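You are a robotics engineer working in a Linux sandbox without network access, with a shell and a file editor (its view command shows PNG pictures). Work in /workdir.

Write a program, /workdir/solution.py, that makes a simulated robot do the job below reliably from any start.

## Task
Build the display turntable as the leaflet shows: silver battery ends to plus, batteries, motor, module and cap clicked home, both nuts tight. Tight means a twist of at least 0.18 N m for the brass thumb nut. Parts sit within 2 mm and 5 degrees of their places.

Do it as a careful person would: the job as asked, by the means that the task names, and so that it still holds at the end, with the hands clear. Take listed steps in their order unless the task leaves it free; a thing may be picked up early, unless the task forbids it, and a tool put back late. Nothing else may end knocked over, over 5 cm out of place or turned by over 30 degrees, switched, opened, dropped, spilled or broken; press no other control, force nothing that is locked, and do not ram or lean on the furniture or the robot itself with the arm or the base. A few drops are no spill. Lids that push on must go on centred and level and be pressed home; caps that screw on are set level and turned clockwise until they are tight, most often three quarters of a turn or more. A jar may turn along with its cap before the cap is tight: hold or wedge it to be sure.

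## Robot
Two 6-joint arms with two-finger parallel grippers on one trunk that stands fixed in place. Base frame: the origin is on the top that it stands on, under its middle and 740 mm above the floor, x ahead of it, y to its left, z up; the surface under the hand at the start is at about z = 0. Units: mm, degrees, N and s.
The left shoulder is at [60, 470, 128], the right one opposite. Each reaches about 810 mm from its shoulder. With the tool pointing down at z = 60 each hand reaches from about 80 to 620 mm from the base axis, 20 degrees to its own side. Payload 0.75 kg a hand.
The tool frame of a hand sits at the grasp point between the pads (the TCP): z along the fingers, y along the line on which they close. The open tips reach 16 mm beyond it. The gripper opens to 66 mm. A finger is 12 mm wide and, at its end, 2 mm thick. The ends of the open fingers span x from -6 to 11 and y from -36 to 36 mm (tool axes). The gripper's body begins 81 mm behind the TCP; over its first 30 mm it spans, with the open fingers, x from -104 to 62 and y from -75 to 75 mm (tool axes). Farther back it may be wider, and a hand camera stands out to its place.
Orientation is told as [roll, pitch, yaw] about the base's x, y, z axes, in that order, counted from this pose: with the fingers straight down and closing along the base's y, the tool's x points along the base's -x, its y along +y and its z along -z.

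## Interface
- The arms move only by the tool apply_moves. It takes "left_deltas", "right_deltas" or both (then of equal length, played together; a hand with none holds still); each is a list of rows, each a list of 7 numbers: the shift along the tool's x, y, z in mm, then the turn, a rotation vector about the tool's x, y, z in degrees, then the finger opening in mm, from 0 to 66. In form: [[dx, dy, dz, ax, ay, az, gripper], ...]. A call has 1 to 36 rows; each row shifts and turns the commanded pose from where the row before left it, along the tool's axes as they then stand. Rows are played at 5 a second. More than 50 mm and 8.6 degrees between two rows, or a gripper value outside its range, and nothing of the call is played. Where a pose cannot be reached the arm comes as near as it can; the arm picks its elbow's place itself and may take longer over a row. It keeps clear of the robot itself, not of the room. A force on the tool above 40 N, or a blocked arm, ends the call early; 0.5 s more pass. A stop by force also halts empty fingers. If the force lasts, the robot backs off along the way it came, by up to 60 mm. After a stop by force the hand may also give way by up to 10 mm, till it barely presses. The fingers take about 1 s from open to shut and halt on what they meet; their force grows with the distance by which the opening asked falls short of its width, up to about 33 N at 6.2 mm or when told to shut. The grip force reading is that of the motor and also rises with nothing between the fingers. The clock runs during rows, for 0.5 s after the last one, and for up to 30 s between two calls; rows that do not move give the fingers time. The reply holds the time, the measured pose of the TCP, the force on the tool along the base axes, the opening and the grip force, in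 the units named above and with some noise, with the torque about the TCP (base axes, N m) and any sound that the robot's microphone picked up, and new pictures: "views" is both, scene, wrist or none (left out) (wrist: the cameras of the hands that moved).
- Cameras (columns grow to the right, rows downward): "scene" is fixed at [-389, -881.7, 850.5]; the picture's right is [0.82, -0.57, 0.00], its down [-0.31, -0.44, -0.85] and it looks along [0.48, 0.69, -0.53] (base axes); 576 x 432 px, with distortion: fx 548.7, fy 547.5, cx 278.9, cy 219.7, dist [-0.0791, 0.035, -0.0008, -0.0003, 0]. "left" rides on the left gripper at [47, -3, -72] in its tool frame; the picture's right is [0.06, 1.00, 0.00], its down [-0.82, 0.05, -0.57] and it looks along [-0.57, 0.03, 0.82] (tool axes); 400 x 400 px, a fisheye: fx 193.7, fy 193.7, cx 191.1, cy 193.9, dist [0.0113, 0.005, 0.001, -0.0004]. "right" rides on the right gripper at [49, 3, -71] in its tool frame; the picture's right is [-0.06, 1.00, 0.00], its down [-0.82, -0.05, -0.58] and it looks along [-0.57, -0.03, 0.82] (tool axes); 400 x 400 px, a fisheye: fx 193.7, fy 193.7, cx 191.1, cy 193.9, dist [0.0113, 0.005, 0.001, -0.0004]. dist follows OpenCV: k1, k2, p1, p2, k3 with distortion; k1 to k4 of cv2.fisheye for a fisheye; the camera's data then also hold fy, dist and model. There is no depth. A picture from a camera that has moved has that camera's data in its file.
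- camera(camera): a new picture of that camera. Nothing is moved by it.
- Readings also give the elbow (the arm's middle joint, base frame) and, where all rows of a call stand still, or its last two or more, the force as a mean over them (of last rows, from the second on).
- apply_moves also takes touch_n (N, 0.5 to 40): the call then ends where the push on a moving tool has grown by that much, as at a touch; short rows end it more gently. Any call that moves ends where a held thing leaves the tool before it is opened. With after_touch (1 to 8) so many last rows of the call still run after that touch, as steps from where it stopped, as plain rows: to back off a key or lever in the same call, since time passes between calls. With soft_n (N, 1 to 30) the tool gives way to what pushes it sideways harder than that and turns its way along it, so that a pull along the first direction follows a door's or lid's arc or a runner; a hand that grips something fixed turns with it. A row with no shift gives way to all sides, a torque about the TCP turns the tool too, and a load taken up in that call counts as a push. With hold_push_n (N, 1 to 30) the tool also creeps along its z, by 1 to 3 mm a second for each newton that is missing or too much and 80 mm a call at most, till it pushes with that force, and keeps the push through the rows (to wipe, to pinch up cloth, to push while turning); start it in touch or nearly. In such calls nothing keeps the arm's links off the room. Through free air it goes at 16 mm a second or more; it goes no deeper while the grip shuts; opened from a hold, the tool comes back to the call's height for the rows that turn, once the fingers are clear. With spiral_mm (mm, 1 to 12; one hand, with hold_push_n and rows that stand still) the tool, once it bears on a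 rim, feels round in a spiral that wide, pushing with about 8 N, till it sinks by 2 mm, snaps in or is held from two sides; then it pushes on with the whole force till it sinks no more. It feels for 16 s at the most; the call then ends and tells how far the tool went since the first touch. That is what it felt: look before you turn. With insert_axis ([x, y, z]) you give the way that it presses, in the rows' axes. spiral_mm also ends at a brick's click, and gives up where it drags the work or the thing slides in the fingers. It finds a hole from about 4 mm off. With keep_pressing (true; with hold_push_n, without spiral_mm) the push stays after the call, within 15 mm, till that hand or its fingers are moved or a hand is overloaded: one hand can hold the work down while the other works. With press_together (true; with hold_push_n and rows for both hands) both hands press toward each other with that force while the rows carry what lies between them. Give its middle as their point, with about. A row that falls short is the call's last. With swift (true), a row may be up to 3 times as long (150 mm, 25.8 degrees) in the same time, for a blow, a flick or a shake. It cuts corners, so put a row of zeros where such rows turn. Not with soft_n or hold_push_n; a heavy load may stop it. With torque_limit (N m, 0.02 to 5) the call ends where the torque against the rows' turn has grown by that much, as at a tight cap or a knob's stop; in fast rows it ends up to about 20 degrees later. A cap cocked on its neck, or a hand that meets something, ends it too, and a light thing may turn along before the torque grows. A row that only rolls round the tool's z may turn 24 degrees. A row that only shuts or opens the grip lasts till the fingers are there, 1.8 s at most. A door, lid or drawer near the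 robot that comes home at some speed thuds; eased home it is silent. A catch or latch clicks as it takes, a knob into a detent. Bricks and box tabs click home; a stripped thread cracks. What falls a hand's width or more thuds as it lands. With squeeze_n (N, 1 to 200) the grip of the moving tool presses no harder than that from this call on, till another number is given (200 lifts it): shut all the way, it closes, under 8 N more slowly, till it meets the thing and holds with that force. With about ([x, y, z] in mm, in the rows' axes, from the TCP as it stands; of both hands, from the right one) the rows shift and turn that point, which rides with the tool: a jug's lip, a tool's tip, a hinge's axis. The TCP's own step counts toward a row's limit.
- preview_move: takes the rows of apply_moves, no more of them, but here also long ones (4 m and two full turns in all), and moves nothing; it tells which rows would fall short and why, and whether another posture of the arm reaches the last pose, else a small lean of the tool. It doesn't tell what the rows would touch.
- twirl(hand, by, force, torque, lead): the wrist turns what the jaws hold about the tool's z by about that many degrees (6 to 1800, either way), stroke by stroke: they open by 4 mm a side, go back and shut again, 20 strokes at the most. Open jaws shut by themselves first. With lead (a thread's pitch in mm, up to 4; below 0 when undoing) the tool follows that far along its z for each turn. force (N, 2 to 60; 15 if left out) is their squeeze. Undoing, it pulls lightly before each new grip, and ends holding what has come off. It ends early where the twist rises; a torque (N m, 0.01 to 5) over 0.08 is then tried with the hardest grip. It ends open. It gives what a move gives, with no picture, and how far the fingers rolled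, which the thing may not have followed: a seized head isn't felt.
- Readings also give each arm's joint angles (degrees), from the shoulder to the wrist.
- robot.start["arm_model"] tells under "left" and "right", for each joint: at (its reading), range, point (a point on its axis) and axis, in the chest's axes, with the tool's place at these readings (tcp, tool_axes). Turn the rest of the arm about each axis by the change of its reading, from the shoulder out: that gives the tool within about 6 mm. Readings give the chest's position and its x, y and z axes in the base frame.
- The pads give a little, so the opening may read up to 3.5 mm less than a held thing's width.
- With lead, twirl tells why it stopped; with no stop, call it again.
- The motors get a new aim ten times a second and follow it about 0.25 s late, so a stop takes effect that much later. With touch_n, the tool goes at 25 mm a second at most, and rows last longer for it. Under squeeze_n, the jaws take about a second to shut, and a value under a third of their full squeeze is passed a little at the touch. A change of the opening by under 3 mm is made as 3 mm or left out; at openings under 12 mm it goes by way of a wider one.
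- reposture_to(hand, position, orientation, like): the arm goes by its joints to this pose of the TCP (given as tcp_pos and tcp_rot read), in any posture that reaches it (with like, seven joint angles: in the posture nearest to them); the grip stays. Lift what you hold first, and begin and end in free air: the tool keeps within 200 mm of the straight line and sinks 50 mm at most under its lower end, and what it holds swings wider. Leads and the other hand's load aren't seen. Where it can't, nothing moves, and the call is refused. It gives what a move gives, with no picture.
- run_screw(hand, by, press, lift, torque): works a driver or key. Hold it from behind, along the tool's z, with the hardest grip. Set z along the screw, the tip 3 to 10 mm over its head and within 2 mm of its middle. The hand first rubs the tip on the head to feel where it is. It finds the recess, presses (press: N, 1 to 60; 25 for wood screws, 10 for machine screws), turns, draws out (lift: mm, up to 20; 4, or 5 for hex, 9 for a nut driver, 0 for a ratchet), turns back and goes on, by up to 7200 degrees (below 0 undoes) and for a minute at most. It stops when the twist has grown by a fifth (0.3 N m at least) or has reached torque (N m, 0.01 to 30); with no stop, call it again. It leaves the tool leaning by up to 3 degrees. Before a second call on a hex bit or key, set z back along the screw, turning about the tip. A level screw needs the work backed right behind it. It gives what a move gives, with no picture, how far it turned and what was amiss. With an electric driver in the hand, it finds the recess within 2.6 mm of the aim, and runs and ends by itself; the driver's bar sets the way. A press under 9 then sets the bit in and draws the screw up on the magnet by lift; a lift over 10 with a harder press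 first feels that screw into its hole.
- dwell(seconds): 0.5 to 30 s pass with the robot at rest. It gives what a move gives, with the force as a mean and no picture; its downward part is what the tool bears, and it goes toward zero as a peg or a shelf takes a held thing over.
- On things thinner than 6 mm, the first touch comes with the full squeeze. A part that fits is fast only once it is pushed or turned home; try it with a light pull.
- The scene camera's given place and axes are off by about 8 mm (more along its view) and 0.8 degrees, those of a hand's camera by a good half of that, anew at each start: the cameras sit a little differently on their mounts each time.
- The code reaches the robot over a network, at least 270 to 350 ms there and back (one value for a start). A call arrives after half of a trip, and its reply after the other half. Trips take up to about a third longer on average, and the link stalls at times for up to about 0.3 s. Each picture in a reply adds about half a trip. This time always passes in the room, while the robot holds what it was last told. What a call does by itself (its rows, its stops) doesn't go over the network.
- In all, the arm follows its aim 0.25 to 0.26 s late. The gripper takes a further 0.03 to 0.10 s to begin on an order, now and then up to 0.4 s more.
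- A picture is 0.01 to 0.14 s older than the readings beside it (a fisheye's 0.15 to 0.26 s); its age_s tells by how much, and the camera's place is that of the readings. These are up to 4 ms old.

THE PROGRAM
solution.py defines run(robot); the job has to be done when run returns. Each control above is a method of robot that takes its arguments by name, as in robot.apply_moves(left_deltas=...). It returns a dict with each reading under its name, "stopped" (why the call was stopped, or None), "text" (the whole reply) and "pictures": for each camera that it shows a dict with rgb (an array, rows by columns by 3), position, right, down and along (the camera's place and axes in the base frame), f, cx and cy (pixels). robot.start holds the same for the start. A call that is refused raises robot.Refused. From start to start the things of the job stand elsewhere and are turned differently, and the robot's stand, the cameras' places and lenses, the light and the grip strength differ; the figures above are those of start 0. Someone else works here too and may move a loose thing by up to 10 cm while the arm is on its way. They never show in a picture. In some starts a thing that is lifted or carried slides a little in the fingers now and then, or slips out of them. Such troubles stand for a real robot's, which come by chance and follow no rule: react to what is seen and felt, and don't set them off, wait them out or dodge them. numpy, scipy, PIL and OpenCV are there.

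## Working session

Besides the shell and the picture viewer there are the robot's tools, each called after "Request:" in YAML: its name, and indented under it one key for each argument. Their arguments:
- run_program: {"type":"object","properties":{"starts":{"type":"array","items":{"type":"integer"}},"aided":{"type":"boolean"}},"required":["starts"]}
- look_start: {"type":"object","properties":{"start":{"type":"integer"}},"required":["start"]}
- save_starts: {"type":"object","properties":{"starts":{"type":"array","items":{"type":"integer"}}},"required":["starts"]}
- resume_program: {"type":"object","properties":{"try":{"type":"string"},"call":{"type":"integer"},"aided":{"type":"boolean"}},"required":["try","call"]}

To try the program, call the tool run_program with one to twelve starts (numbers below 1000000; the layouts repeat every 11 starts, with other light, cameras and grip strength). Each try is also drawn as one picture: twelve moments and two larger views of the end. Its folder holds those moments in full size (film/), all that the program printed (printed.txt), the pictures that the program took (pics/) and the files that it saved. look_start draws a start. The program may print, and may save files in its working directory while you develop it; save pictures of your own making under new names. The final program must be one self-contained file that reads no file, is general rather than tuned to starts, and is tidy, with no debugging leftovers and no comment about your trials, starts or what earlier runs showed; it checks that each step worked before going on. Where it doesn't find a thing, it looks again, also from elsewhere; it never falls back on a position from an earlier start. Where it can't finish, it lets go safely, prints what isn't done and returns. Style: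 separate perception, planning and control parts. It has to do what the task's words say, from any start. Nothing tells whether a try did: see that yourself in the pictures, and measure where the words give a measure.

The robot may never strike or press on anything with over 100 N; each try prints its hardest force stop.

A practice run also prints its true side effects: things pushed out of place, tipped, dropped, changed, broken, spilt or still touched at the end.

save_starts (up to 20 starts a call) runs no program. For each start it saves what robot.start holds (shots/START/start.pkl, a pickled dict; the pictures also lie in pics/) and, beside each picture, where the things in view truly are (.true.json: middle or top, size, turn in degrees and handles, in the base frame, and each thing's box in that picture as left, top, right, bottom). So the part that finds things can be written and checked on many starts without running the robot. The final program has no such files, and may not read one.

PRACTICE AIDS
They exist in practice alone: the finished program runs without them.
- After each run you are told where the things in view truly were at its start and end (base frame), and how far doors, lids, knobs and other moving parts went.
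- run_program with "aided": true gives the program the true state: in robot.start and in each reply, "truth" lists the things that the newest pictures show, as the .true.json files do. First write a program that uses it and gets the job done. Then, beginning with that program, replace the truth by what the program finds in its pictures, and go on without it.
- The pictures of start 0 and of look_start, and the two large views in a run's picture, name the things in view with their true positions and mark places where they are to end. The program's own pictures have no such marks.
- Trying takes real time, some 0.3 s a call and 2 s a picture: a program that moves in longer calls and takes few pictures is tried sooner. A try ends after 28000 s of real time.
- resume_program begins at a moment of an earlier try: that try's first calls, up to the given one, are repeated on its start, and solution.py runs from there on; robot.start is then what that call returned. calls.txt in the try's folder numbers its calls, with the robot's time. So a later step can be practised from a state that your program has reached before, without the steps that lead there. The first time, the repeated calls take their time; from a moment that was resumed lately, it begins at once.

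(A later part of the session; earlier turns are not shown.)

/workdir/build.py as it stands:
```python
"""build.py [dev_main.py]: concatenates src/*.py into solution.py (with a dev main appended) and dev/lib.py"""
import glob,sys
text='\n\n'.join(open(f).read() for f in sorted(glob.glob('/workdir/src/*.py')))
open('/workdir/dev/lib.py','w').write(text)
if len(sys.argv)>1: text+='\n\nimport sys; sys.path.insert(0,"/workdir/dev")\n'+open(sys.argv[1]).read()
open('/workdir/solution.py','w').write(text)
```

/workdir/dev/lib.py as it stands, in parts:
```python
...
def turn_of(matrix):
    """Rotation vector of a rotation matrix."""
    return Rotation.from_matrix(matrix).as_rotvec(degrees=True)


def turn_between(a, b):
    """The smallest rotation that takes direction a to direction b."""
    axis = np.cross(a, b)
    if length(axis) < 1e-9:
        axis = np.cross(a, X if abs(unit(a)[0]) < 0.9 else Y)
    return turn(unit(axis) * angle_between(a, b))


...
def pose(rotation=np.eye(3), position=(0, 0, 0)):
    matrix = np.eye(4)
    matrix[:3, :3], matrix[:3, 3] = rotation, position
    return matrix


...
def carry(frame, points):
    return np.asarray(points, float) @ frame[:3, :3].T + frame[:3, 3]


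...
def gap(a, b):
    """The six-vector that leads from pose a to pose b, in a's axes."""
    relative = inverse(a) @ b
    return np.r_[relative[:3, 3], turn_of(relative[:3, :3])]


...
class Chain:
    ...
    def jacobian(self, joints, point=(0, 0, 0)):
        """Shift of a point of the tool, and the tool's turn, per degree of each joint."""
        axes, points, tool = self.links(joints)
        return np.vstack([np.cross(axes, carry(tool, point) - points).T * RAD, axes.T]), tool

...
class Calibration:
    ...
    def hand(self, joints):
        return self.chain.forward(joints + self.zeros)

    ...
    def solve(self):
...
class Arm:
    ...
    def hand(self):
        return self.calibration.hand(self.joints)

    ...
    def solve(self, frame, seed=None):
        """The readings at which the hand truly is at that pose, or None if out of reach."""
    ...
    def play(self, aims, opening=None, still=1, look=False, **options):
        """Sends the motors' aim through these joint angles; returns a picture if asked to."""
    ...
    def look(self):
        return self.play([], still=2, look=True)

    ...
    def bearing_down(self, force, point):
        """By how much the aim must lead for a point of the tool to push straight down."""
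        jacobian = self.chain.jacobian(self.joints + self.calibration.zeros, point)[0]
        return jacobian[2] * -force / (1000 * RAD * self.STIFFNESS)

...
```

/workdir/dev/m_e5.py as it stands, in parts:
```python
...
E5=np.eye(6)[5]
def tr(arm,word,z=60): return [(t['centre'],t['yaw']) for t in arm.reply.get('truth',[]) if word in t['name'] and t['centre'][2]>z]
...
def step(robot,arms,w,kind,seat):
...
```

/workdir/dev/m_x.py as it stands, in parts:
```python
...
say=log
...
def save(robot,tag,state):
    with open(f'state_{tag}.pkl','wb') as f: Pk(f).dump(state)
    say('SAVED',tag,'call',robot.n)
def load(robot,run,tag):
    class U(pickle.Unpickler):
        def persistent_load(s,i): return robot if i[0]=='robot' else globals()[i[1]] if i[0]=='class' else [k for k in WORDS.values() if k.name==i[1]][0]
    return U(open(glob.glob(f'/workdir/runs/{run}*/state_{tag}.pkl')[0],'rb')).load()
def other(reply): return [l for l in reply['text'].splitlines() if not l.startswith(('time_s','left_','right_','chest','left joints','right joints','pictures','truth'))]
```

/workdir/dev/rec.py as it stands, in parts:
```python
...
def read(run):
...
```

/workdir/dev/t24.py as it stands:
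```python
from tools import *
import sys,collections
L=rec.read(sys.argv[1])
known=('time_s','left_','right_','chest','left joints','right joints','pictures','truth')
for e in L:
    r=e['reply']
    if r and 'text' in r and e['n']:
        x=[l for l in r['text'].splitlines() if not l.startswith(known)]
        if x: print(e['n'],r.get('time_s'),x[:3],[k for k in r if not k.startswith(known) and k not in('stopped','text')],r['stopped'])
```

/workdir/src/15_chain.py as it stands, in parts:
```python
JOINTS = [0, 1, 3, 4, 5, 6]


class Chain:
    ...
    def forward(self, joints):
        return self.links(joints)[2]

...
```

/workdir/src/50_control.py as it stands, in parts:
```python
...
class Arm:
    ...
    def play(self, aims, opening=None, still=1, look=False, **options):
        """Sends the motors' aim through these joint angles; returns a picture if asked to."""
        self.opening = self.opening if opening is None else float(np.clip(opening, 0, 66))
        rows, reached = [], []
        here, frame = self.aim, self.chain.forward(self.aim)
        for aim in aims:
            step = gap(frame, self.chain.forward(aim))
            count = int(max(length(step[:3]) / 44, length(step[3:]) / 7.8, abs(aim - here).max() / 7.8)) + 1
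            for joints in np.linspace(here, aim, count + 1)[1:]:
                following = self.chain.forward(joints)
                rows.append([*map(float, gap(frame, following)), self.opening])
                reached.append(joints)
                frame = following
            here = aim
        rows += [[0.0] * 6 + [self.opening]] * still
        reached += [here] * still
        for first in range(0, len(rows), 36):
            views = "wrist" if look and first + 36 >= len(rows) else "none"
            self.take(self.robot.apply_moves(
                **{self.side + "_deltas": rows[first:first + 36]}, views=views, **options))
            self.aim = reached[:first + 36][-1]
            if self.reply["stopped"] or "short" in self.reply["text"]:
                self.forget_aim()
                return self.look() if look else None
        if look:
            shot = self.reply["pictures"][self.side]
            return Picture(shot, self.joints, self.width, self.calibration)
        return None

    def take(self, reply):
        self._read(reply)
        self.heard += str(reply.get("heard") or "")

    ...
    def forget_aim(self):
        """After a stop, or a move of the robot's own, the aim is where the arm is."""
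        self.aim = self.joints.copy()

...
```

Request:
run_program:
  starts: [17]
  aided: true

```text
start 17: the program ran to its end; ended at 731 s after 358 calls; force stops 0; side effects: turntable nut0 is still touched; picture: runs/024_start17/film.png
truly, at the start (base frame, mm): white gear middle [205.0, -433.0, 17.0], turned 127.0 degrees; yellow gear middle [234.0, -191.0, 17.0], turned 45.0 degrees; blue gear middle [213.0, -310.0, 17.0], turned -90.0 degrees; red drive gear middle [342.0, -391.0, 39.0], turned -25.0 degrees; clear top plate middle [373.0, 235.0, 18.0], turned -90.0 degrees; steel ball middle [278.0, 359.0, 17.0], turned -75.0 degrees; steel ball middle [168.0, 334.0, 17.0], turned 150.0 degrees; steel ball middle [152.0, -33.0, 7.0], turned 77.0 degrees; black platter middle [368.0, -265.0, 19.0], turned -90.0 degrees; green battery middle [209.0, 267.0, 17.0], turned 175.0 degrees; green battery middle [225.0, 334.0, 17.0], turned 92.0 degrees; brass thumb nut middle [305.0, 97.0, 17.0], turned -41.0 degrees; brass thumb nut middle [200.0, -119.0, 17.0], turned 120.0 degrees; round motor middle [185.0, 88.0, 22.0], turned 16.0 degrees; speed module middle [179.0, 174.0, 19.0], turned 167.0 degrees; silver centre cap middle [457.0, -413.0, 17.0], turned 50.0 degrees
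truly, at the end (base frame, mm): white gear middle [285.0, -80.0, 47.0], turned 177.0 degrees; yellow gear middle [312.0, -95.0, 52.0], turned 40.0 degrees; red drive gear middle [313.0, -40.0, 84.0], turned 11.0 degrees; clear top plate middle [313.0, -41.0, 77.0], turned -90.0 degrees; steel ball middle [168.0, 334.0, 17.0], turned 150.0 degrees; steel ball middle [152.0, -33.0, 7.0], turned 77.0 degrees; black platter middle [368.0, -265.0, 19.0], turned -90.0 degrees; brass thumb nut middle [255.0, 38.0, 84.0], turned 44.0 degrees; brass thumb nut middle [200.0, -119.0, 17.0], turned 119.0 degrees; silver centre cap middle [457.0, -413.0, 17.0], turned 50.0 degrees; turntable chassis middle [313.0, -40.0, 47.0], turned -90.0 degrees; turntable project board middle [313.0, -40.0, 7.0], turned -90.0 degrees; turntable leaflet middle [581.0, -27.0, 133.0], turned -89.0 degrees; yellow paint bottle middle [331.0, -744.0, 41.0], turned -90.0 degrees; needle oil bottle middle [275.0, -744.0, 31.0], turned -90.0 degrees; small colour cup middle [389.0, -744.0, 24.0], turned -90.0 degrees
[  0.     0.14   0.1   -0.79  -0.22   0.31   1.44  -0.74  -6.76  -0.1    0.28   0.19 315.29 -41.73  -0.16]
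no reach
[  0.     0.54  -0.62  -2.96  -2.48  -2.02   4.23   3.38   3.65   0.05   0.08   0.13 330.72 -33.35   0.75]
```

```bash
cd /workdir && grep -v "^     lower" runs/024_start17/out.txt | cut -c1-230 | head -90
```

```text
SAVED 0 call 24
PLAN battery 1.49 left 7.00
battery fit 0.71 [ 0.18  0.63 -0.16 -0.   -0.03  0.05]
  at [-0.56  1.63 -0.17]
 fit2 0.70 [ 0.33  0.57 -0.17  0.   -0.11 -0.03]
 closed 12.90 29.70 [-0.11 -1.78  2.97]
 before [ 2.2  -0.87 20.08] held [ 2.19 -0.04 19.96] [-1.66 -0.04  0.61  0.04  0.02 -0.39] 0.65
 put cost 0.45 0.93
 inhand [ 0.11 -0.01 -0.08  0.   -0.43  0.74] 0.68 12.90
 chassis [-0.43  0.22 -0.39 -0.03 -0.   -0.13] 0.59 312
  at [ 0.52 -0.81  9.51]
 inhand [-0.24  0.2   0.7   0.   -1.26  0.34] 0.69 12.90
 seated [-2.18 -0.34  3.87  0.    0.22  0.39] 0.69
 chassis [-0.15 -0.06 -0.07 -0.05 -0.01 -0.04] 0.61 354
SAVED 1 call 56
PLAN battery 3.46 left 14.00
battery fit 0.68 [-0.79 -0.51 -0.06 -0.   -0.03 -0.1 ]
  at [-0.43 -0.31 -0.11]
 fit2 0.66 [-0.48 -0.43  0.   -0.   -0.08  0.08]
 closed 12.90 30.20 [ 1.   -0.19  3.98]
 before [-0.39 -0.14 20.58] held [-0.93  0.14 20.55] [ 0.29  0.14  0.29 -0.    0.03  0.05] 0.66
 put cost 1.57 0.93
 inhand [-0.04  0.14  0.08 -0.    0.02 -0.02] 0.59 12.90
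 chassis [-0.39  0.35 -0.15  0.04 -0.05 -0.09] 0.63 295
  at [0.18 0.71 6.9 ]
 inhand [-0.11 -0.05  0.56 -0.   -1.14 -0.74] 0.72 12.90
 seated [-0.42 -0.15  1.55  0.   -0.94 -0.63] 0.69
 chassis [-0.5  -0.07  0.01  0.01 -0.03 -0.11] 0.63 349
SAVED 2 call 82
PLAN module 1.90 left 7.00
module fit 0.71 [-0.07 -0.12 -0.1  -0.01  0.01 -0.05]
  at [ 1.09 -1.01  0.2 ]
 fit2 0.71 [ 0.06 -0.27 -0.56 -0.04  0.07  0.05]
 closed 17.20 30.00 [ 0.51 -3.01  2.2 ]
 before [ 1.47 -0.66 21.97] held [ 1.36  0.22 21.85] [ 1.34  0.22 -0.44  0.4   0.46  0.25] 0.67
 put cost 0.79 0.94
 inhand [-0.16 -0.24 -0.22 -0.63  1.5  -0.4 ] 0.74 17.20
 chassis [-0.08 -0.16 -0.34 -0.04 -0.04 -0.01] 0.68 274
  at [1.02 1.16 7.67]
 inhand [-0.12  0.08 -0.17  0.12  1.27  0.59] 0.70 17.20
 seated [-0.51 -0.06 -1.09  1.46  1.91  0.67] 0.72
 chassis [-0.38 -0.36 -0.31 -0.11  0.   -0.03] 0.63 231
SAVED 3 call 109
PLAN motor 1.18 left 7.00
motor fit 0.62 [-0.36  1.13 -0.27  0.01  0.04 -0.  ]
  at [ 0.55 -0.83  1.87]
 fit2 0.57 [-0.1   0.85 -0.83  0.24  0.16 -0.  ]
 closed 24.80 30.00 [-0.32  2.17  3.84]
 before [ 3.68  0.11 26.88] held [ 3.    0.4  26.08] [ 0.4  -0.22 -1.34 -0.04  0.04 -0.05] 0.38
 put cost 0.29 0.92
 inhand [-0.22  0.25 -0.05  1.28  0.93  0.  ] 0.42 24.80
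 chassis [-0.11  0.07 -0.07 -0.01 -0.08 -0.18] 0.62 357
  at [1.31 0.07 7.6 ]
 inhand [ 0.29 -0.71 -0.3  -0.93 -0.93 -0.  ] 0.35 24.80
 seated [ 0.19  1.3   0.16  0.58 -0.49  0.  ] 0.53
 chassis [-0.03 -0.01  0.11  0.02 -0.05 -0.15] 0.65 369
SAVED 4 call 136
PLAN white gear 0.19 right 0.00
white gear fit 0.75 [ 0.53  1.02 -0.14  0.05  0.13 -0.  ]
  at [-0.87 -0.35  1.06]
 fit2 0.68 [ 0.52  0.74 -0.65  0.02  0.34  0.  ]
 closed 11.90 29.50 [0.71 2.01 2.11]
 before [ 0.17  0.35 22.88] held [-0.23 -0.01 22.92] [-0.87 -1.49 -1.42  0.33  0.23 -0.75] 0.51
 put cost 0.03 0.77
 inhand [ 0.83  0.95  1.28  0.02  0.34 -0.  ] 0.69 11.90
 chassis [-0.27 -0.29  0.12  0.01 -0.01  0.05] 0.66 265
  at [-0.77 -2.3  14.99]
 inhand [ 0.49  0.52  1.06 -0.06 -0.01 -0.  ] 0.62 11.90
 seated [ 0.12  0.5   0.78  0.1   0.17 -0.  ] 0.78
 chassis [-0.2  -0.21  0.16  0.06 -0.01 -0.02] 0.67 322
SAVED 5 call 171
PLAN yellow gear 0.19 right 0.00
yellow gear fit 0.76 [-0.54  0.31  0.6  -0.07 -0.18 -0.  ]
  at [-0.13 -1.4   0.61]
 fit2 0.70 [-0.58  0.34  0.51 -0.18 -0.44 -0.  ]
 closed 11.60 29.50 [0.32 0.85 5.06]
 before [-0.14  0.62 21.9 ] held [-0.84  0.28 21.65] [ 2.19  0.88 -0.15  0.1  -0.4  -0.04] 0.54
 put cost 0.16 0.78
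 inhand [-1.06 -0.04  1.09  0.09 -0.31 -0.  ] 0.62 11.60
 chassis [-0.45 -0.56  0.06 -0.01 -0.01  0.05] 0.64 253
  at [ 0.42  0.05 17.55]
 inhand [-0.72 -0.08  0.64  0.14 -0.24 -0.  ] 0.60 11.60
 seated [-0.84  0.02  0.53 -0.5  -0.23 -0.  ] 0.73
 chassis [-0.26 -0.28  0.17  0.03 -0.01  0.06] 0.64 330
SAVED 6 call 198
PLAN blue gear 0.19 right 0.00
blue gear fit 0.75 [ 0.06 -1.1  -0.22 -0.09 -0.07  0.  ]
  at [-0.41 -0.58  0.3 ]
 fit2 0.75 [ 0.03 -1.14 -0.37 -0.12 -0.06 -0.  ]
 closed 12.50 30.10 [-0.89 -2.5   2.97]
```

```bash
cd /workdir && grep -n "" runs/024_start17/out.txt | sed -n '/PLAN nut/,$p' | cut -c1-260 | awk 'NR<40 || /end|centred|SAVED/' ; python dev/t24.py 024 2>/dev/null | head -20
```

```text
204:PLAN nut 0.04 left 0.00
205:nut fit 0.69 [-0.17 -0.01 -0.54 -0.01 -0.01  0.  ]
206:  at [0.45 1.12 0.13]
207: fit2 0.71 [-0.14 -0.1  -1.44  0.01  0.08 -0.  ]
208: closed 24.10 30.20 [ 0.5  -1.66  4.52]
209: before [ 0.12 -0.52 20.71] held [ 0.13 -0.04 20.25] [ 0.94 -1.   -0.25  0.03  0.6   0.31] 0.76
210: put cost 0.00 0.83
211: inhand [-0.08  0.2  -0.    0.55  0.24 -0.  ] 0.67 24.10
212: chassis [ 1.65 -0.83  0.02  0.    0.    1.21] 0.54 60
213:  at [-0.51  0.72 12.76]
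214:     lower 0.00 [-0.74  1.44 10.54] [ 0.03 -0.08 -0.08] [ 1.8 -0.8  2.5] 
215:     lower 0 [-0.32  0.17  8.86] [-0.14 -0.18 -0.1 ] [ 0.9 -0.7  3. ] 
216:     lower 0 [-0.02  0.34  6.78] [-0.22 -0.23 -0.13] [ 1.9 -1.5  3.4] 
217:     lower 0 [-0.04 -0.03  5.55] [-0.14 -0.18 -0.13] [0.1 0.4 5.3] 
218:     lower 0 [-0.04 -0.03  5.55] [-0.14 -0.18 -0.13] [0.6 0.1 7.6] 
219:     lower 2.50 [-0.02 -0.02  5.57] [-0.09 -0.26 -0.13] [ 0.4  0.5 10.3] 
220:     lower 3 [-0.01 -0.06  5.49] [-0.17 -0.31 -0.14] [1.4 0.9 9.3] 
221:     lower 3 [-0.01 -0.06  5.49] [-0.17 -0.31 -0.14] [ 2.2 -0.7  9.3] 
222: inhand [-0.04  0.08 -0.03  0.65  0.91  0.  ] 0.69 24.10
223:SAVED nut call 324
224:start j5 6.30 [ 0.1  -0.15  5.49] tilt [ 0.88 -0.35] lead [ 0.17 -0.09  0.33  0.25 -0.24  0.29] F [0.33 0.29 9.45] T [0.04, 0.06, -0.04] 24.10  [([255.0, 38.0, 85.0], -15.0)] [([313.0, -40.0, 47.0], -90.0)]
225:centred j5 149.17 [ 0.61 -0.01  5.89] tilt [ 0.18 -0.06] lead [-0.27 -0.51 -1.1   0.14  0.09 -0.3 ] F [-4.4  8.2 -1.4] T [-0.06, -0.09, 0.07] 34.30  [([255.0, 38.0, 85.0], -15.0)] [([313.0, -40.0, 47.0], -90.0)]
226:shut j5 148.98 [-0.25 -0.49  5.94] tilt [-0.02 -0.03] lead [-0.31 -0.6  -0.95 -0.03 -0.09 -0.11] F [-1.74  2.48  2.4 ] T [0.07, 0.12, -0.03] 25.10  [([255.0, 38.0, 85.0], -15.0)] [([313.0, -40.0, 47.0], -90.0)]
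227:  turn j5 89.42 [-0.46 -0.28  5.83] tilt [-0.03  0.04] lead [-0.02 -0.77 -0.38 -0.01 -0.1  -0.43] F [-0.1  0.1  2.4] T [-0.09, 0.0, 0.12] 25.10  [([255.0, 38.0, 85.0], -75.0)] [([313.0, -40.0, 47.0], -90.0)]
228:  turn j5 29.42 [-0.36 -0.08  5.63] tilt [-0.02  0.05] lead [-0.02 -0.77 -0.42  0.03 -0.11 -0.44] F [ 0.5 -1.8  3. ] T [0.1, 0.06, 0.08] 25.10  [([255.0, 38.0, 85.0], -135.0)] [([313.0, -40.0, 47.0], -90.0)]
229:  turn j5 -30.69 [-0.26  0.02  5.44] tilt [-0.02  0.05] lead [-0.02 -0.75 -0.49  0.08 -0.05 -0.33] F [ 0.6 -4.   3.2] T [0.16, -0.07, 0.07] 25.10  [([255.0, 38.0, 85.0], 165.0)] [([313.0, -40.0, 47.0], -90.0)]
230:  turn j5 -90.41 [-0.27  0.22  5.05] tilt [-0.04  0.03] lead [ 0.01 -0.71 -0.64  0.08  0.1  -0.61] F [-3.   3.7  0.8] T [-0.07, 0.05, 0.12] 25.10  [([255.0, 38.0, 85.0], 105.0)] [([313.0, -40.0, 47.0], -90.0)]
231:  turn j5 -150.76 [-0.18  0.02  4.94] tilt [-0.08 -0.02] lead [ 0.05 -0.73 -0.63 -0.01  0.18 -0.26] F [ 2.5 -5.   2.8] T [0.08, 0.03, 0.11] 25.10  [([255.0, 38.0, 85.0], 45.0)] [([313.0, -40.0, 47.0], -90.0)]
232:end j5 -150.73 [-0.16 -0.01  4.86] tilt [ 0.01 -0.08] lead [ 0.03 -0.67 -0.73  0.04  0.31 -0.29] F [ 1.98 -4.57  2.77] T [0.03, 0.04, 0.1] 25.10  [([255.0, 38.0, 85.0], 45.0)] [([313.0, -40.0, 47.0], -90.0)]
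233:centred j5 149.52 [ 0.17 -0.34  5.57] tilt [ 0.07 -0.17] lead [ 0.01 -0.44 -1.12 -0.02  0.11  0.51] F [-2.82  5.53 -0.21] T [0.06, -0.01, -0.07] 34.30  [([255.0, 38.0, 85.0], 45.0)] [([313.0, -40.0, 47.0], -90.0)]
234:shut j5 150.15 [-0.21 -1.19  5.49] tilt [ 0.16 -0.22] lead [-0.1  -0.5  -1.04  0.04  0.17 -0.12] F [-2.64  4.93  0.11] T [-0.09, 0.08, 0.1] 25.10  [([255.0, 38.0, 85.0], 45.0)] [([313.0, -40.0, 47.0], -90.0)]
235:  turn j5 90.49 [-1.47 -0.57  4.55] tilt [-0.01 -0.12] lead [-0.06 -0.72 -0.63 -0.13  0.01 -0.34] F [-0.6  0.9  1.8] T [-0.12, -0.02, 0.11] 25.10  [([255.0, 38.0, 84.0], -15.0)] [([313.0, -40.0, 47.0], -90.0)]
236:  turn j5 30.57 [-1.26  0.9   4.25] tilt [0.01 0.06] lead [-0.01 -0.62 -0.85 -0.01 -0.06 -0.42] F [ 1.1 -2.2  5.7] T [0.15, 0.14, 0.1] 24.80  [([255.0, 38.0, 84.0], -76.0)] [([313.0, -40.0, 47.0], -90.0)]
237:  turn j5 -29.80 [-0.14  1.02  3.86] tilt [0.07 0.08] lead [ 0.07 -0.7  -0.8   0.11 -0.03 -0.05] F [-1.3  3.2  0.2] T [0.01, -0.06, 0.02] 24.80  [([255.0, 38.0, 84.0], -136.0)] [([313.0, -40.0, 47.0], -90.0)]
238:  turn j5 -89.57 [0.72 0.7  3.62] tilt [0.26 0.02] lead [ 0.09 -0.71 -0.82  0.28  0.19 -0.29] F [-0.1 -2.   1.9] T [0.12, -0.01, 0.08] 24.80  [([255.0, 38.0, 84.0], 164.0)] [([313.0, -40.0, 47.0], -90.0)]
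239:  turn j5 -149.48 [ 0.52 -0.5   3.54] tilt [ 0.29 -0.24] lead [ 0.05 -0.72 -0.83  0.16  0.49 -0.38] F [ 0.   1.2 -0.1] T [0.02, 0.07, 0.11] 24.80  [([255.0, 38.0, 84.0], 104.0)] [([313.0, -40.0, 47.0], -90.0)]
240:end j5 -149.48 [ 0.52 -0.5   3.54] tilt [ 0.29 -0.24] lead [ 0.05 -0.72 -0.83  0.16  0.49 -0.38] F [-0.93  1.27 -0.08] T [-0.09, -0.04, 0.12] 24.80  [([255.0, 38.0, 84.0], 104.0)] [([313.0, -40.0, 47.0], -90.0)]
241:centred j5 150.05 [-0.78 -0.03  3.94] tilt [-0.04 -0.1 ] lead [-0.01 -0.42 -1.3  -0.08  0.17 -0.35] F [-2.1  5.6  0.1] T [-0.01, -0.06, 0.03] 34.00  [([255.0, 38.0, 84.0], 104.0)] [([313.0, -40.0, 47.0], -90.0)]
242:shut j5 149.78 [-0.34 -0.13  3.97] tilt [ 0.07 -0.09] lead [-0.01 -0.45 -1.25  0.02  0.18 -0.08] F [-1.7   3.94  0.37] T [-0.04, -0.02, 0.04] 25.10  [([255.0, 38.0, 84.0], 104.0)] [([313.0, -40.0, 47.0], -90.0)]
244:end j5 90.60 [-0.41 -0.01  3.8 ] tilt [ 0.17 -0.26] lead [-0.01 -0.6  -0.67 -0.01  0.29 -0.82] F [ 0.3  -1.64  1.15] T [-0.02, 0.07, 0.13] 25.10  [([255.0, 38.0, 84.0], 44.0)] [([313.0, -40.0, 47.0], -90.0)]
245:SAVED snug call 358
52 173.3 ['heard: snap'] ['heard'] None
78 222.7 ['heard: snap'] ['heard'] None
105 275.0 ['heard: snap'] ['heard'] None
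132 322.2 ['heard: snap'] ['heard'] None
```

```bash
cd /workdir && cat > dev/m_e6.py <<'EOF'
exec(open('/workdir/dev/m_e5.py').read())
def run(robot):
    robot=Rec(robot); arms,w,arm,part,held,goal=load(robot,'024','snug')
    point=np.array([0,0,held[2,3]]); axis=carry(goal,held[:3,3])
    def where(): return carry(arm.hand,point)-axis
    def show(t): say(t,'j5',arm.joints[5],where(),'lead5',(arm.joints-arm.aim)[5],'Tz',arm.reply[arm.side+'_torque'][2],arm.width,arm.heard,tr(arm,'nut'),tr(arm,'chassis',0),other(arm.reply),arm.reply['time_s'])
    h=4.5
    def regrip(h,sq):
        arm.play([arm.joints+arm.sag],34,still=2)
        q=arm.joints.copy(); q[5]=150
        arm.play([q+arm.sag])
        g=pose(turn_between(arm.hand[:3,2],-Z)@arm.hand[:3,:3]); g[:3,3]=axis+Z*h-g[:3,:3]@point
        for i in range(2):
            J,_=arm.chain.jacobian(arm.joints+arm.calibration.zeros,point)
            arm.step(np.linalg.solve(J,np.r_[carry(g,point)-carry(arm.hand,point),turn_of(g[:3,:3]@arm.hand[:3,:3].T)]))
        arm.play([],0,still=2,squeeze_n=sq); arm.look(); show('shut')
    for stroke in range(9):
        regrip(h,8)
        base=arm.joints+arm.sag; tight=0
        for k in range(6):
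            arm.play([base-50*k*E5,base-50*(k+1)*E5]); show('  turn')
            if (arm.joints-arm.aim)[5]>1.0: tight+=1
            if tight>1: break
        h=max(h-0.83,0.3)
        if tight>1: break
    save(robot,'snug2',(arms,w,arm,part,held,goal))
    regrip(0.5,200)
    base=arm.joints+arm.sag
    for lead in (1,1.5,2,2,2,2,2,2.5,2.5,2.5,2.5,3,3,3,3,3.5,3.5,4,4,4):
        base[5]=arm.joints[5]-lead
        arm.play([base],still=2); show(f'lead {lead}')
EOF
python build.py dev/m_e6.py
```

```text
(no output)
```

Request:
resume_program:
  try: "024_start17"
  call: 358
  aided: true

```text
start 17: the program ran to its end; ended at 820 s after 47 calls; force stops 0; side effects: turntable nut0 is still touched; picture: runs/025_start17/film.png
truly, at the start (base frame, mm): white gear middle [205.0, -433.0, 17.0], turned 127.0 degrees; yellow gear middle [234.0, -191.0, 17.0], turned 45.0 degrees; blue gear middle [213.0, -310.0, 17.0], turned -90.0 degrees; red drive gear middle [342.0, -391.0, 39.0], turned -25.0 degrees; clear top plate middle [373.0, 235.0, 18.0], turned -90.0 degrees; steel ball middle [278.0, 359.0, 17.0], turned -75.0 degrees; steel ball middle [168.0, 334.0, 17.0], turned 150.0 degrees; steel ball middle [152.0, -33.0, 7.0], turned 77.0 degrees; black platter middle [368.0, -265.0, 19.0], turned -90.0 degrees; green battery middle [209.0, 267.0, 17.0], turned 175.0 degrees; green battery middle [225.0, 334.0, 17.0], turned 92.0 degrees; brass thumb nut middle [305.0, 97.0, 17.0], turned -41.0 degrees; brass thumb nut middle [200.0, -119.0, 17.0], turned 120.0 degrees; round motor middle [185.0, 88.0, 22.0], turned 16.0 degrees; speed module middle [179.0, 174.0, 19.0], turned 167.0 degrees; silver centre cap middle [457.0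, -413.0, 17.0], turned 50.0 degrees
truly, at the end (base frame, mm): white gear middle [285.0, -80.0, 47.0], turned 177.0 degrees; yellow gear middle [312.0, -94.0, 52.0], turned 40.0 degrees; red drive gear middle [313.0, -40.0, 84.0], turned 11.0 degrees; clear top plate middle [313.0, -41.0, 77.0], turned -90.0 degrees; steel ball middle [278.0, 359.0, 17.0], turned -75.0 degrees; steel ball middle [152.0, -33.0, 7.0], turned 77.0 degrees; black platter middle [368.0, -265.0, 19.0], turned -90.0 degrees; brass thumb nut middle [255.0, 38.0, 83.0], turned 7.0 degrees; brass thumb nut middle [200.0, -119.0, 17.0], turned 119.0 degrees; silver centre cap middle [457.0, -413.0, 17.0], turned 50.0 degrees; turntable chassis middle [313.0, -40.0, 47.0], turned -90.0 degrees; turntable project board middle [313.0, -40.0, 7.0], turned -90.0 degrees; turntable leaflet middle [581.0, -27.0, 133.0], turned -89.0 degrees; yellow paint bottle middle [331.0, -744.0, 41.0], turned -90.0 degrees; needle oil bottle middle [275.0, -744.0, 31.0], turned -90.0 degrees; small colour cup middle [389.0, -744.0, 24.0], turned -90.0 degrees
```

```bash
cd /workdir && cut -c1-220 runs/025_start17/out.txt | sed 's/\[313.0, -40.0, 47.0\]//'
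```

```text
shut j5 149.46 [-0.16 -0.6   5.74] lead5 0.25 Tz 0.09 25.10  [([255.0, 38.0, 84.0], 44.0)] [(, -90.0)] [] 740.90
  turn j5 100.00 [-0.86 -0.57  5.35] lead5 0.54 Tz 0.16 25.10  [([255.0, 38.0, 84.0], -5.0)] [(, -90.0)] [] 743.70
  turn j5 50.04 [-1.08  0.16  5.04] lead5 0.58 Tz 0.07 25.10  [([255.0, 38.0, 83.0], -55.0)] [(, -90.0)] [] 746.40
  turn j5 -0.19 [-0.66  0.67  4.96] lead5 0.35 Tz 0.10 25.10  [([255.0, 38.0, 83.0], -106.0)] [(, -90.0)] [] 749.10
  turn j5 -49.81 [-0.26  0.68  5.26] lead5 0.73 Tz 0.14 25.10  [([255.0, 38.0, 83.0], -156.0)] [(, -90.0)] [] 751.70
  turn j5 -99.89 [0.25 0.27 5.27] lead5 0.65 Tz 0.12 25.10  [([255.0, 38.0, 83.0], 154.0)] [(, -90.0)] [] 754.40
  turn j5 -149.74 [ 0.45 -0.26  5.28] lead5 0.80 Tz 0.11 24.80  [([255.0, 38.0, 83.0], 104.0)] [(, -90.0)] [] 757.00
shut j5 149.99 [-0.24  0.44  4.38] lead5 0.40 Tz 0.03 25.10  [([255.0, 38.0, 83.0], 104.0)] [(, -90.0)] [] 774.20
  turn j5 101.19 [0.21 0.25 4.23] lead5 1.20 Tz 0.09 25.10  [([255.0, 38.0, 83.0], 55.0)] [(, -90.0)] [] 777.00
  turn j5 50.99 [ 0.35 -0.28  4.1 ] lead5 1.01 Tz 0.12 25.10  [([255.0, 38.0, 83.0], 5.0)] [(, -90.0)] [] 779.70
SAVED snug2 call 21
shut j5 150.47 [-0.21  1.06  1.03] lead5 0.34 Tz -0.06 24.40  [([255.0, 38.0, 83.0], 5.0)] [(, -90.0)] [] 790.40
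lead 1 j5 150.25 [-0.06  1.04  1.  ] lead5 0.78 Tz 0.06 24.40  [([255.0, 38.0, 83.0], 5.0)] [(, -90.0)] [] 792.00
lead 1.5 j5 150.12 [-0.06  1.01  1.01] lead5 1.36 Tz 0.02 24.40  [([255.0, 38.0, 83.0], 5.0)] [(, -90.0)] [] 793.40
lead 2 j5 150.21 [-0.06  1.01  1.01] lead5 2.10 Tz 0.01 24.40  [([255.0, 38.0, 83.0], 5.0)] [(, -90.0)] [] 794.90
lead 2 j5 150.21 [-0.06  1.01  1.01] lead5 2.00 Tz 0.00 24.40  [([255.0, 38.0, 83.0], 5.0)] [(, -90.0)] [] 796.30
lead 2 j5 150.17 [-0.07  0.97  0.92] lead5 1.96 Tz 0.00 24.40  [([255.0, 38.0, 83.0], 6.0)] [(, -90.0)] [] 797.80
lead 2 j5 150.17 [-0.07  0.97  0.92] lead5 2.00 Tz 0.02 24.40  [([255.0, 38.0, 83.0], 6.0)] [(, -90.0)] [] 799.20
lead 2 j5 150.18 [-0.17  1.07  0.92] lead5 2.00 Tz 0.04 24.40  [([255.0, 38.0, 83.0], 6.0)] [(, -90.0)] [] 800.80
lead 2.5 j5 150.18 [-0.17  1.07  0.92] lead5 2.50 Tz 0.04 24.40  [([255.0, 38.0, 83.0], 6.0)] [(, -90.0)] [] 802.20
lead 2.5 j5 150.18 [-0.17  1.07  0.92] lead5 2.50 Tz 0.03 24.40  [([255.0, 38.0, 83.0], 6.0)] [(, -90.0)] [] 803.70
lead 2.5 j5 150.14 [-0.17  1.04  0.93] lead5 2.46 Tz 0.04 24.40  [([255.0, 38.0, 83.0], 6.0)] [(, -90.0)] [] 805.10
lead 2.5 j5 150.14 [-0.17  1.04  0.93] lead5 2.50 Tz 0.03 24.40  [([255.0, 38.0, 83.0], 6.0)] [(, -90.0)] [] 806.60
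lead 3 j5 150.14 [-0.17  1.04  0.93] lead5 3.00 Tz 0.01 24.40  [([255.0, 38.0, 83.0], 6.0)] [(, -90.0)] [] 808.00
lead 3 j5 150.14 [-0.17  1.04  0.93] lead5 3.00 Tz 0.06 24.40  [([255.0, 38.0, 83.0], 7.0)] [(, -90.0)] [] 809.50
lead 3 j5 150.14 [-0.17  1.04  0.93] lead5 3.00 Tz 0.07 24.40  [([255.0, 38.0, 83.0], 7.0)] [(, -90.0)] [] 811.00
lead 3 j5 150.14 [-0.17  1.04  0.93] lead5 3.00 Tz 0.05 24.40  [([255.0, 38.0, 83.0], 7.0)] [(, -90.0)] [] 812.40
lead 3.5 j5 150.14 [-0.17  1.04  0.93] lead5 3.50 Tz -0.01 24.40  [([255.0, 38.0, 83.0], 7.0)] [(, -90.0)] [] 813.90
lead 3.5 j5 150.18 [-0.04  1.13  0.85] lead5 3.54 Tz 0.04 24.40  [([255.0, 38.0, 83.0], 7.0)] [(, -90.0)] [] 815.40
lead 4 j5 150.08 [-0.04  1.13  0.85] lead5 3.90 Tz 0.05 24.40  [([255.0, 38.0, 83.0], 7.0)] [(, -90.0)] [] 816.80
lead 4 j5 150.08 [-0.04  1.13  0.85] lead5 4.00 Tz 0.02 24.40  [([255.0, 38.0, 83.0], 7.0)] [(, -90.0)] [] 818.30
lead 4 j5 150.08 [-0.04  1.13  0.85] lead5 4.00 Tz 0.00 24.40  [([255.0, 38.0, 83.0], 7.0)] [(, -90.0)] [] 819.90
```

```bash
cd /workdir && python - <<'EOF'
def sub(path,a,b,n=1):
    s=open(path).read(); assert a in s,(path,a); open(path,'w').write(s.replace(a,b,n))
c='src/50_control.py'
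sub(c,"            here = aim\n","            here = np.array(aim)\n")
sub(c,"    def take(self",'''    def roll(self, angle, rate=23.0, still=1, **options):
        """Turns the last joint alone, by at most `rate` degrees a row; clockwise is positive."""
        count = int(abs(angle) / rate) + 1
        rows = [[0.0] * 5 + [angle / count, self.opening]] * count + [[0.0] * 6 + [self.opening]] * still
        self.take(self.robot.apply_moves(**{self.side + "_deltas": rows}, views="none", **options))
        self.aim = self.aim - angle * ROLL
        if self.reply["stopped"]:
            self.forget_aim()

    def take(self''')
sub('src/15_chain.py',"JOINTS = [0, 1, 3, 4, 5, 6]\n","JOINTS = [0, 1, 3, 4, 5, 6]\nROLL = np.eye(6)[5]\n")
EOF
cat > dev/m_e6.py <<'EOF'
exec(open('/workdir/dev/m_e5.py').read())
def run(robot):
    robot=Rec(robot); arms,w,arm,part,held,goal=load(robot,'024','snug')
    say(gap(arm.chain.forward(arm.aim),arm.chain.forward(arm.aim-20*E5)))
    point=np.array([0,0,held[2,3]]); axis=carry(goal,held[:3,3])
    def where(): return carry(arm.hand,point)-axis
    def show(t): say(t,'j5',arm.joints[5],where(),'lead5',(arm.joints-arm.aim)[5],'Tz',arm.reply[arm.side+'_torque'][2],arm.width,arm.heard,tr(arm,'nut'),tr(arm,'chassis',0),other(arm.reply),arm.reply['time_s'])
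    h=4.0
    def regrip(h,sq,to=150):
        arm.play([arm.joints+arm.sag],34,still=2)
        arm.roll(arm.aim[5]-to)
        g=pose(turn_between(arm.hand[:3,2],-Z)@arm.hand[:3,:3]); g[:3,3]=axis+Z*h-g[:3,:3]@point
        for i in range(2):
            J,_=arm.chain.jacobian(arm.joints+arm.calibration.zeros,point)
            arm.step(np.linalg.solve(J,np.r_[carry(g,point)-carry(arm.hand,point),turn_of(g[:3,:3]@arm.hand[:3,:3].T)]))
        arm.play([],0,still=2,squeeze_n=sq); show('shut')
    arm.look()
    for stroke in range(7):
        regrip(h,5)
        for k in range(3):
            arm.roll(100,still=3); show('  turn')
        h=max(h-0.83,0.3)
    save(robot,'snug2',(arms,w,arm,part,held,goal))
    regrip(0.5,200,60)
    for lead in (1,1.5,2,2,2,2,2,2.5,2.5,2.5,2.5,3,3,3,3,3.5,3.5,4,4,4):
        arm.roll(arm.aim[5]-arm.joints[5]+lead,still=3); show(f'lead {lead}')
EOF
python build.py dev/m_e6.py
```

```text
(no output)
```

Request:
resume_program:
  try: "024_start17"
  call: 358
  aided: true

```text
start 17: the program ran to its end; ended at 895 s after 82 calls; force stops 0; side effects: none; picture: runs/026_start17/film.png
truly, at the start (base frame, mm): white gear middle [205.0, -433.0, 17.0], turned 127.0 degrees; yellow gear middle [234.0, -191.0, 17.0], turned 45.0 degrees; blue gear middle [213.0, -310.0, 17.0], turned -90.0 degrees; red drive gear middle [342.0, -391.0, 39.0], turned -25.0 degrees; clear top plate middle [373.0, 235.0, 18.0], turned -90.0 degrees; steel ball middle [278.0, 359.0, 17.0], turned -75.0 degrees; steel ball middle [168.0, 334.0, 17.0], turned 150.0 degrees; steel ball middle [152.0, -33.0, 7.0], turned 77.0 degrees; black platter middle [368.0, -265.0, 19.0], turned -90.0 degrees; green battery middle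 [209.0, 267.0, 17.0], turned 175.0 degrees; green battery middle [225.0, 334.0, 17.0], turned 92.0 degrees; brass thumb nut middle [305.0, 97.0, 17.0], turned -41.0 degrees; brass thumb nut middle [200.0, -119.0, 17.0], turned 120.0 degrees; round motor middle [185.0, 88.0, 22.0], turned 16.0 degrees; speed module middle [179.0, 174.0, 19.0], turned 167.0 degrees; silver centre cap middle [457.0, -413.0, 17.0], turned 50.0 degrees
truly, at the end (base frame, mm): white gear middle [293.0, -101.0, 47.0], turned -179.0 degrees; yellow gear middle [321.0, -113.0, 52.0], turned 44.0 degrees; red drive gear middle [319.0, -59.0, 84.0], turned 15.0 degrees; clear top plate middle [319.0, -59.0, 76.0], turned -86.0 degrees; steel ball middle [168.0, 334.0, 17.0], turned 150.0 degrees; steel ball middle [152.0, -33.0, 7.0], turned 77.0 degrees; black platter middle [368.0, -265.0, 18.0], turned -90.0 degrees; brass thumb nut middle [256.0, 15.0, 79.0], turned -29.0 degrees; brass thumb nut middle [200.0, -119.0, 16.0], turned 120.0 degrees; silver centre cap middle [457.0, -413.0, 16.0], turned 50.0 degrees; turntable project board middle [314.0, -41.0, 7.0], turned -90.0 degrees; turntable chassis middle [319.0, -59.0, 46.0], turned -86.0 degrees; turntable leaflet middle [581.0, -27.0, 133.0], turned -89.0 degrees; yellow paint bottle middle [331.0, -744.0, 41.0], turned -90.0 degrees; needle oil bottle middle [275.0, -744.0, 31.0], turned -90.0 degrees; small colour cup middle [389.0, -744.0, 24.0], turned -90.0 degrees
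```

```bash
cd /workdir && cut -c1-220 runs/026_start17/out.txt | sed 's/\[313.0, -40.0, 47.0\]//'
```

```text
[-0.02 -0.03  0.    0.02 -0.   20.  ]
shut j5 149.87 [-0.21  0.02  4.4 ] lead5 0.27 Tz 0.07 25.40  [([255.0, 38.0, 84.0], 44.0)] [(, -90.0)] [] 740.00
  turn j5 50.34 [-0.35  0.08  4.05] lead5 0.74 Tz 0.07 25.40  [([255.0, 38.0, 83.0], -55.0)] [(, -90.0)] [] 742.50
  turn j5 -49.68 [-0.29  0.13  3.83] lead5 0.72 Tz 0.12 25.40  [([255.0, 38.0, 83.0], -155.0)] [(, -90.0)] [] 744.90
  turn j5 -149.56 [-0.47  0.02  3.45] lead5 0.83 Tz 0.13 25.40  [([255.0, 38.0, 83.0], 105.0)] [(, -90.0)] [] 747.40
shut j5 149.54 [-0.17  0.03  2.93] lead5 0.22 Tz 0.08 25.40  [([255.0, 38.0, 83.0], 105.0)] [(, -90.0)] [] 757.50
  turn j5 50.02 [-0.17 -0.06  2.72] lead5 0.71 Tz 0.15 25.40  [([255.0, 38.0, 83.0], 6.0)] [(, -90.0)] [] 760.00
  turn j5 -50.00 [-0.95 -1.47  2.51] lead5 0.69 Tz 0.10 25.70  [([255.0, 38.0, 82.0], -88.0)] [(, -90.0)] [] 762.40
  turn j5 -149.82 [-0.82  0.58  2.4 ] lead5 0.87 Tz 0.11 25.70  [([255.0, 38.0, 82.0], 177.0)] [(, -90.0)] [] 764.90
shut j5 149.70 [-0.23 -1.42  2.49] lead5 -0.22 Tz 0.00 25.40  [([255.0, 38.0, 82.0], 178.0)] [(, -90.0)] [] 775.00
  turn j5 50.64 [-3.57  0.61  2.35] lead5 0.72 Tz 0.10 24.80  [([255.0, 38.0, 82.0], 92.0)] [(, -90.0)] [] 777.50
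  turn j5 -49.67 [-0.23  0.49  2.18] lead5 0.40 Tz 0.10 25.10  [([255.0, 38.0, 82.0], -7.0)] [(, -90.0)] [] 780.00
  turn j5 -149.46 [-0.02 -0.03  2.19] lead5 0.62 Tz 0.14 25.10  [([255.0, 38.0, 81.0], -107.0)] [(, -90.0)] [] 782.40
shut j5 149.40 [-0.06 -0.25  1.56] lead5 0.19 Tz 0.08 25.40  [([255.0, 38.0, 81.0], -107.0)] [(, -90.0)] [] 792.50
  turn j5 49.87 [-0.19 -0.09  1.32] lead5 0.66 Tz 0.11 25.40  [([255.0, 38.0, 81.0], 154.0)] [(, -90.0)] [] 794.90
  turn j5 -49.89 [-0.2  -0.07  1.12] lead5 0.90 Tz 0.10 25.40  [([255.0, 38.0, 81.0], 54.0)] [(, -90.0)] [] 797.40
  turn j5 -150.14 [-0.19 -0.28  0.93] lead5 0.65 Tz 0.06 25.40  [([255.0, 38.0, 80.0], -46.0)] [(, -90.0)] [] 799.80
shut j5 149.58 [-0.35 -1.12  0.59] lead5 0.29 Tz -0.03 25.10  [([255.0, 38.0, 80.0], -46.0)] [(, -90.0)] [] 810.50
  turn j5 49.98 [-1.43  0.02  0.69] lead5 0.69 Tz 0.14 25.10  [([255.0, 38.0, 80.0], -146.0)] [(, -90.0)] [] 813.00
  turn j5 -49.91 [0.05 0.86 0.55] lead5 0.80 Tz 0.12 25.10  [([255.0, 38.0, 80.0], 114.0)] [(, -90.0)] [] 815.50
  turn j5 -150.14 [ 0.68 -0.36  0.5 ] lead5 0.57 Tz 0.09 25.10  [([255.0, 38.0, 80.0], 14.0)] [(, -90.0)] [] 818.00
shut j5 150.07 [-0.29 -0.26  0.72] lead5 0.49 Tz 0.02 25.40  [([255.0, 38.0, 80.0], 14.0)] [(, -90.0)] [] 828.00
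  turn j5 50.47 [-12.52  -0.54   0.47] lead5 0.89 Tz 0.34 25.40  [([255.0, 38.0, 79.0], -21.0)] [([313.0, -40.0, 46.0], -90.0)] [] 830.50
  turn j5 -5.55 [-8.54  8.08  0.71] lead5 0.00 Tz -0.04 14.20  [([260.0, 28.0, 79.0], -33.0)] [([318.0, -49.0, 46.0], -90.0)] ['stopped in row 5 (left hand): the held thing left the tool; the commanded pose is now the me
  turn j5 -104.63 [-9.26  6.52  0.64] lead5 0.93 Tz 0.08 0.00  [([260.0, 28.0, 79.0], -33.0)] [([318.0, -49.0, 46.0], -90.0)] [] 834.60
shut j5 148.22 [-7.37 -4.61  6.35] lead5 0.42 Tz -0.08 0.00  [([259.0, 18.0, 79.0], -30.0)] [([321.0, -57.0, 46.0], -88.0)] [] 845.00
  turn j5 48.39 [-1.84 -1.36  6.45] lead5 0.59 Tz 0.09 0.00  [([259.0, 18.0, 79.0], -30.0)] [([321.0, -57.0, 47.0], -88.0)] [] 847.40
  turn j5 -51.33 [-1.31 -0.6   6.57] lead5 0.88 Tz 0.06 0.00  [([259.0, 18.0, 79.0], -30.0)] [([321.0, -57.0, 47.0], -88.0)] [] 849.80
  turn j5 -151.14 [-0.7  -0.05  6.97] lead5 1.06 Tz 0.06 0.00  [([259.0, 18.0, 79.0], -30.0)] [([321.0, -57.0, 47.0], -88.0)] [] 852.30
SAVED snug2 call 57
shut j5 59.89 [-1.93 -4.2   6.35] lead5 0.54 Tz 0.08 0.00  [([256.0, 15.0, 79.0], -29.0)] [([319.0, -59.0, 46.0], -86.0)] [] 861.40
lead 1 j5 59.88 [-1.83 -4.19  6.15] lead5 0.99 Tz 0.06 0.00  [([256.0, 15.0, 79.0], -29.0)] [([319.0, -59.0, 46.0], -86.0)] [] 863.10
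lead 1.5 j5 58.95 [-1.73 -3.67  5.65] lead5 0.58 Tz -0.03 0.00  [([256.0, 15.0, 79.0], -29.0)] [([319.0, -59.0, 46.0], -86.0)] [] 864.80
lead 2 j5 57.80 [-1.43 -4.2   5.45] lead5 0.85 Tz 0.11 0.00  [([256.0, 15.0, 79.0], -29.0)] [([319.0, -59.0, 46.0], -86.0)] [] 866.40
lead 2 j5 56.41 [-1.43 -3.87  5.25] lead5 0.61 Tz 0.02 0.00  [([256.0, 15.0, 79.0], -29.0)] [([319.0, -59.0, 46.0], -86.0)] [] 868.10
lead 2 j5 55.44 [-1.21 -4.2   5.07] lead5 1.03 Tz 0.08 0.00  [([256.0, 15.0, 79.0], -29.0)] [([319.0, -59.0, 46.0], -86.0)] [] 869.70
lead 2 j5 53.94 [-1.65 -3.18  4.81] lead5 0.50 Tz 0.08 0.00  [([256.0, 15.0, 79.0], -29.0)] [([319.0, -59.0, 46.0], -86.0)] [] 871.50
lead 2 j5 52.55 [-1.14 -3.98  4.74] lead5 0.61 Tz 0.04 0.00  [([256.0, 15.0, 79.0], -29.0)] [([319.0, -59.0, 46.0], -86.0)] [] 873.10
lead 2.5 j5 50.79 [-2.09 -1.93  3.48] lead5 0.74 Tz 0.04 0.00  [([256.0, 15.0, 79.0], -29.0)] [([319.0, -59.0, 46.0], -86.0)] [] 874.70
lead 2.5 j5 49.28 [-2.31 -1.38  3.56] lead5 0.99 Tz 0.08 0.00  [([256.0, 15.0, 79.0], -29.0)] [([319.0, -59.0, 46.0], -86.0)] [] 876.40
lead 2.5 j5 47.68 [-1.46 -1.25  4.08] lead5 0.91 Tz 0.06 0.00  [([256.0, 15.0, 79.0], -29.0)] [([319.0, -59.0, 46.0], -86.0)] [] 878.10
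lead 2.5 j5 46.16 [-1.26 -2.13  4.  ] lead5 0.98 Tz 0.10 0.00  [([256.0, 15.0, 79.0], -29.0)] [([319.0, -59.0, 46.0], -86.0)] [] 879.70
lead 3 j5 44.20 [-1.46 -1.34  4.07] lead5 1.04 Tz 0.05 0.00  [([256.0, 15.0, 79.0], -29.0)] [([319.0, -59.0, 46.0], -86.0)] [] 881.50
lead 3 j5 42.05 [-2.02 -2.74  4.36] lead5 0.85 Tz 0.09 0.00  [([256.0, 15.0, 79.0], -29.0)] [([319.0, -59.0, 46.0], -86.0)] [] 883.10
lead 3 j5 39.65 [-0.95 -3.3   4.12] lead5 0.60 Tz 0.09 0.00  [([256.0, 15.0, 79.0], -29.0)] [([319.0, -59.0, 46.0], -86.0)] [] 884.70
lead 3 j5 37.62 [-0.95 -3.23  4.03] lead5 0.97 Tz 0.07 0.00  [([256.0, 15.0, 79.0], -29.0)] [([319.0, -59.0, 46.0], -86.0)] [] 886.40
lead 3.5 j5 35.16 [-0.94 -3.24  3.94] lead5 1.04 Tz 0.08 0.00  [([256.0, 15.0, 79.0], -29.0)] [([319.0, -59.0, 46.0], -86.0)] [] 888.00
lead 3.5 j5 32.56 [-0.95 -3.11  3.82] lead5 0.90 Tz 0.07 0.00  [([256.0, 15.0, 79.0], -29.0)] [([319.0, -59.0, 46.0], -86.0)] [] 889.60
lead 4 j5 29.33 [-1.07 -2.88  3.8 ] lead5 0.76 Tz 0.09 0.00  [([256.0, 15.0, 79.0], -29.0)] [([319.0, -59.0, 46.0], -86.0)] [] 891.30
lead 4 j5 26.16 [-0.96 -2.77  3.81] lead5 0.83 Tz 0.09 0.00  [([256.0, 15.0, 79.0], -29.0)] [([319.0, -59.0, 46.0], -86.0)] [] 892.90
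lead 4 j5 22.82 [-1.09 -2.43  3.58] lead5 0.66 Tz 0.08 0.00  [([256.0, 15.0, 79.0], -29.0)] [([319.0, -59.0, 46.0], -86.0)] [] 894.60
```

```bash
cd /workdir && cat > dev/m_e6.py <<'EOF'
exec(open('/workdir/dev/m_e5.py').read())
def run(robot):
    robot=Rec(robot); arms,w,arm,part,held,goal=load(robot,'024','snug')
    point=np.array([0,0,held[2,3]]); axis=carry(goal,held[:3,3])
    def where(): return carry(arm.hand,point)-axis
    def show(t): say(t,'j5',arm.joints[5],where(),'lead5',(arm.joints-arm.aim)[5],'Tz',arm.reply[arm.side+'_torque'][2],'Fz',arm.force[2],arm.width,arm.heard,tr(arm,'nut'),tr(arm,'chassis',0),other(arm.reply),arm.reply['time_s'])
    h=4.0
    def regrip(h,sq,to=150):
        arm.play([arm.joints+arm.sag],34,still=2)
        arm.roll(arm.aim[5]-to)
        g=pose(turn_between(arm.hand[:3,2],-Z)@arm.hand[:3,:3]); g[:3,3]=axis+Z*h-g[:3,:3]@point
        for i in range(2):
            J,_=arm.chain.jacobian(arm.joints+arm.calibration.zeros,point)
            arm.step(np.linalg.solve(J,np.r_[carry(g,point)-carry(arm.hand,point),turn_of(g[:3,:3]@arm.hand[:3,:3].T)]))
        arm.play([],0,still=2,squeeze_n=sq); arm.play([arm.joints+arm.sag+arm.bearing_down(5,point)]); show('shut')
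    arm.look()
    for stroke in range(5):
        regrip(h,200)
        for k in range(2):
            arm.roll(145,rate=[23,23,15,8,8][stroke],still=1,torque_limit=0.08); show('  turn')
        h=max(h-0.83,0.3)
    regrip(0.5,200,60)
    save(robot,'snug2',(arms,w,arm,part,held,goal))
    for i in range(70):
        arm.roll(1.5,still=2); show('step')
        if (arm.joints-arm.aim)[5]>5: break
EOF
python build.py dev/m_e6.py
```

```text
(no output)
```

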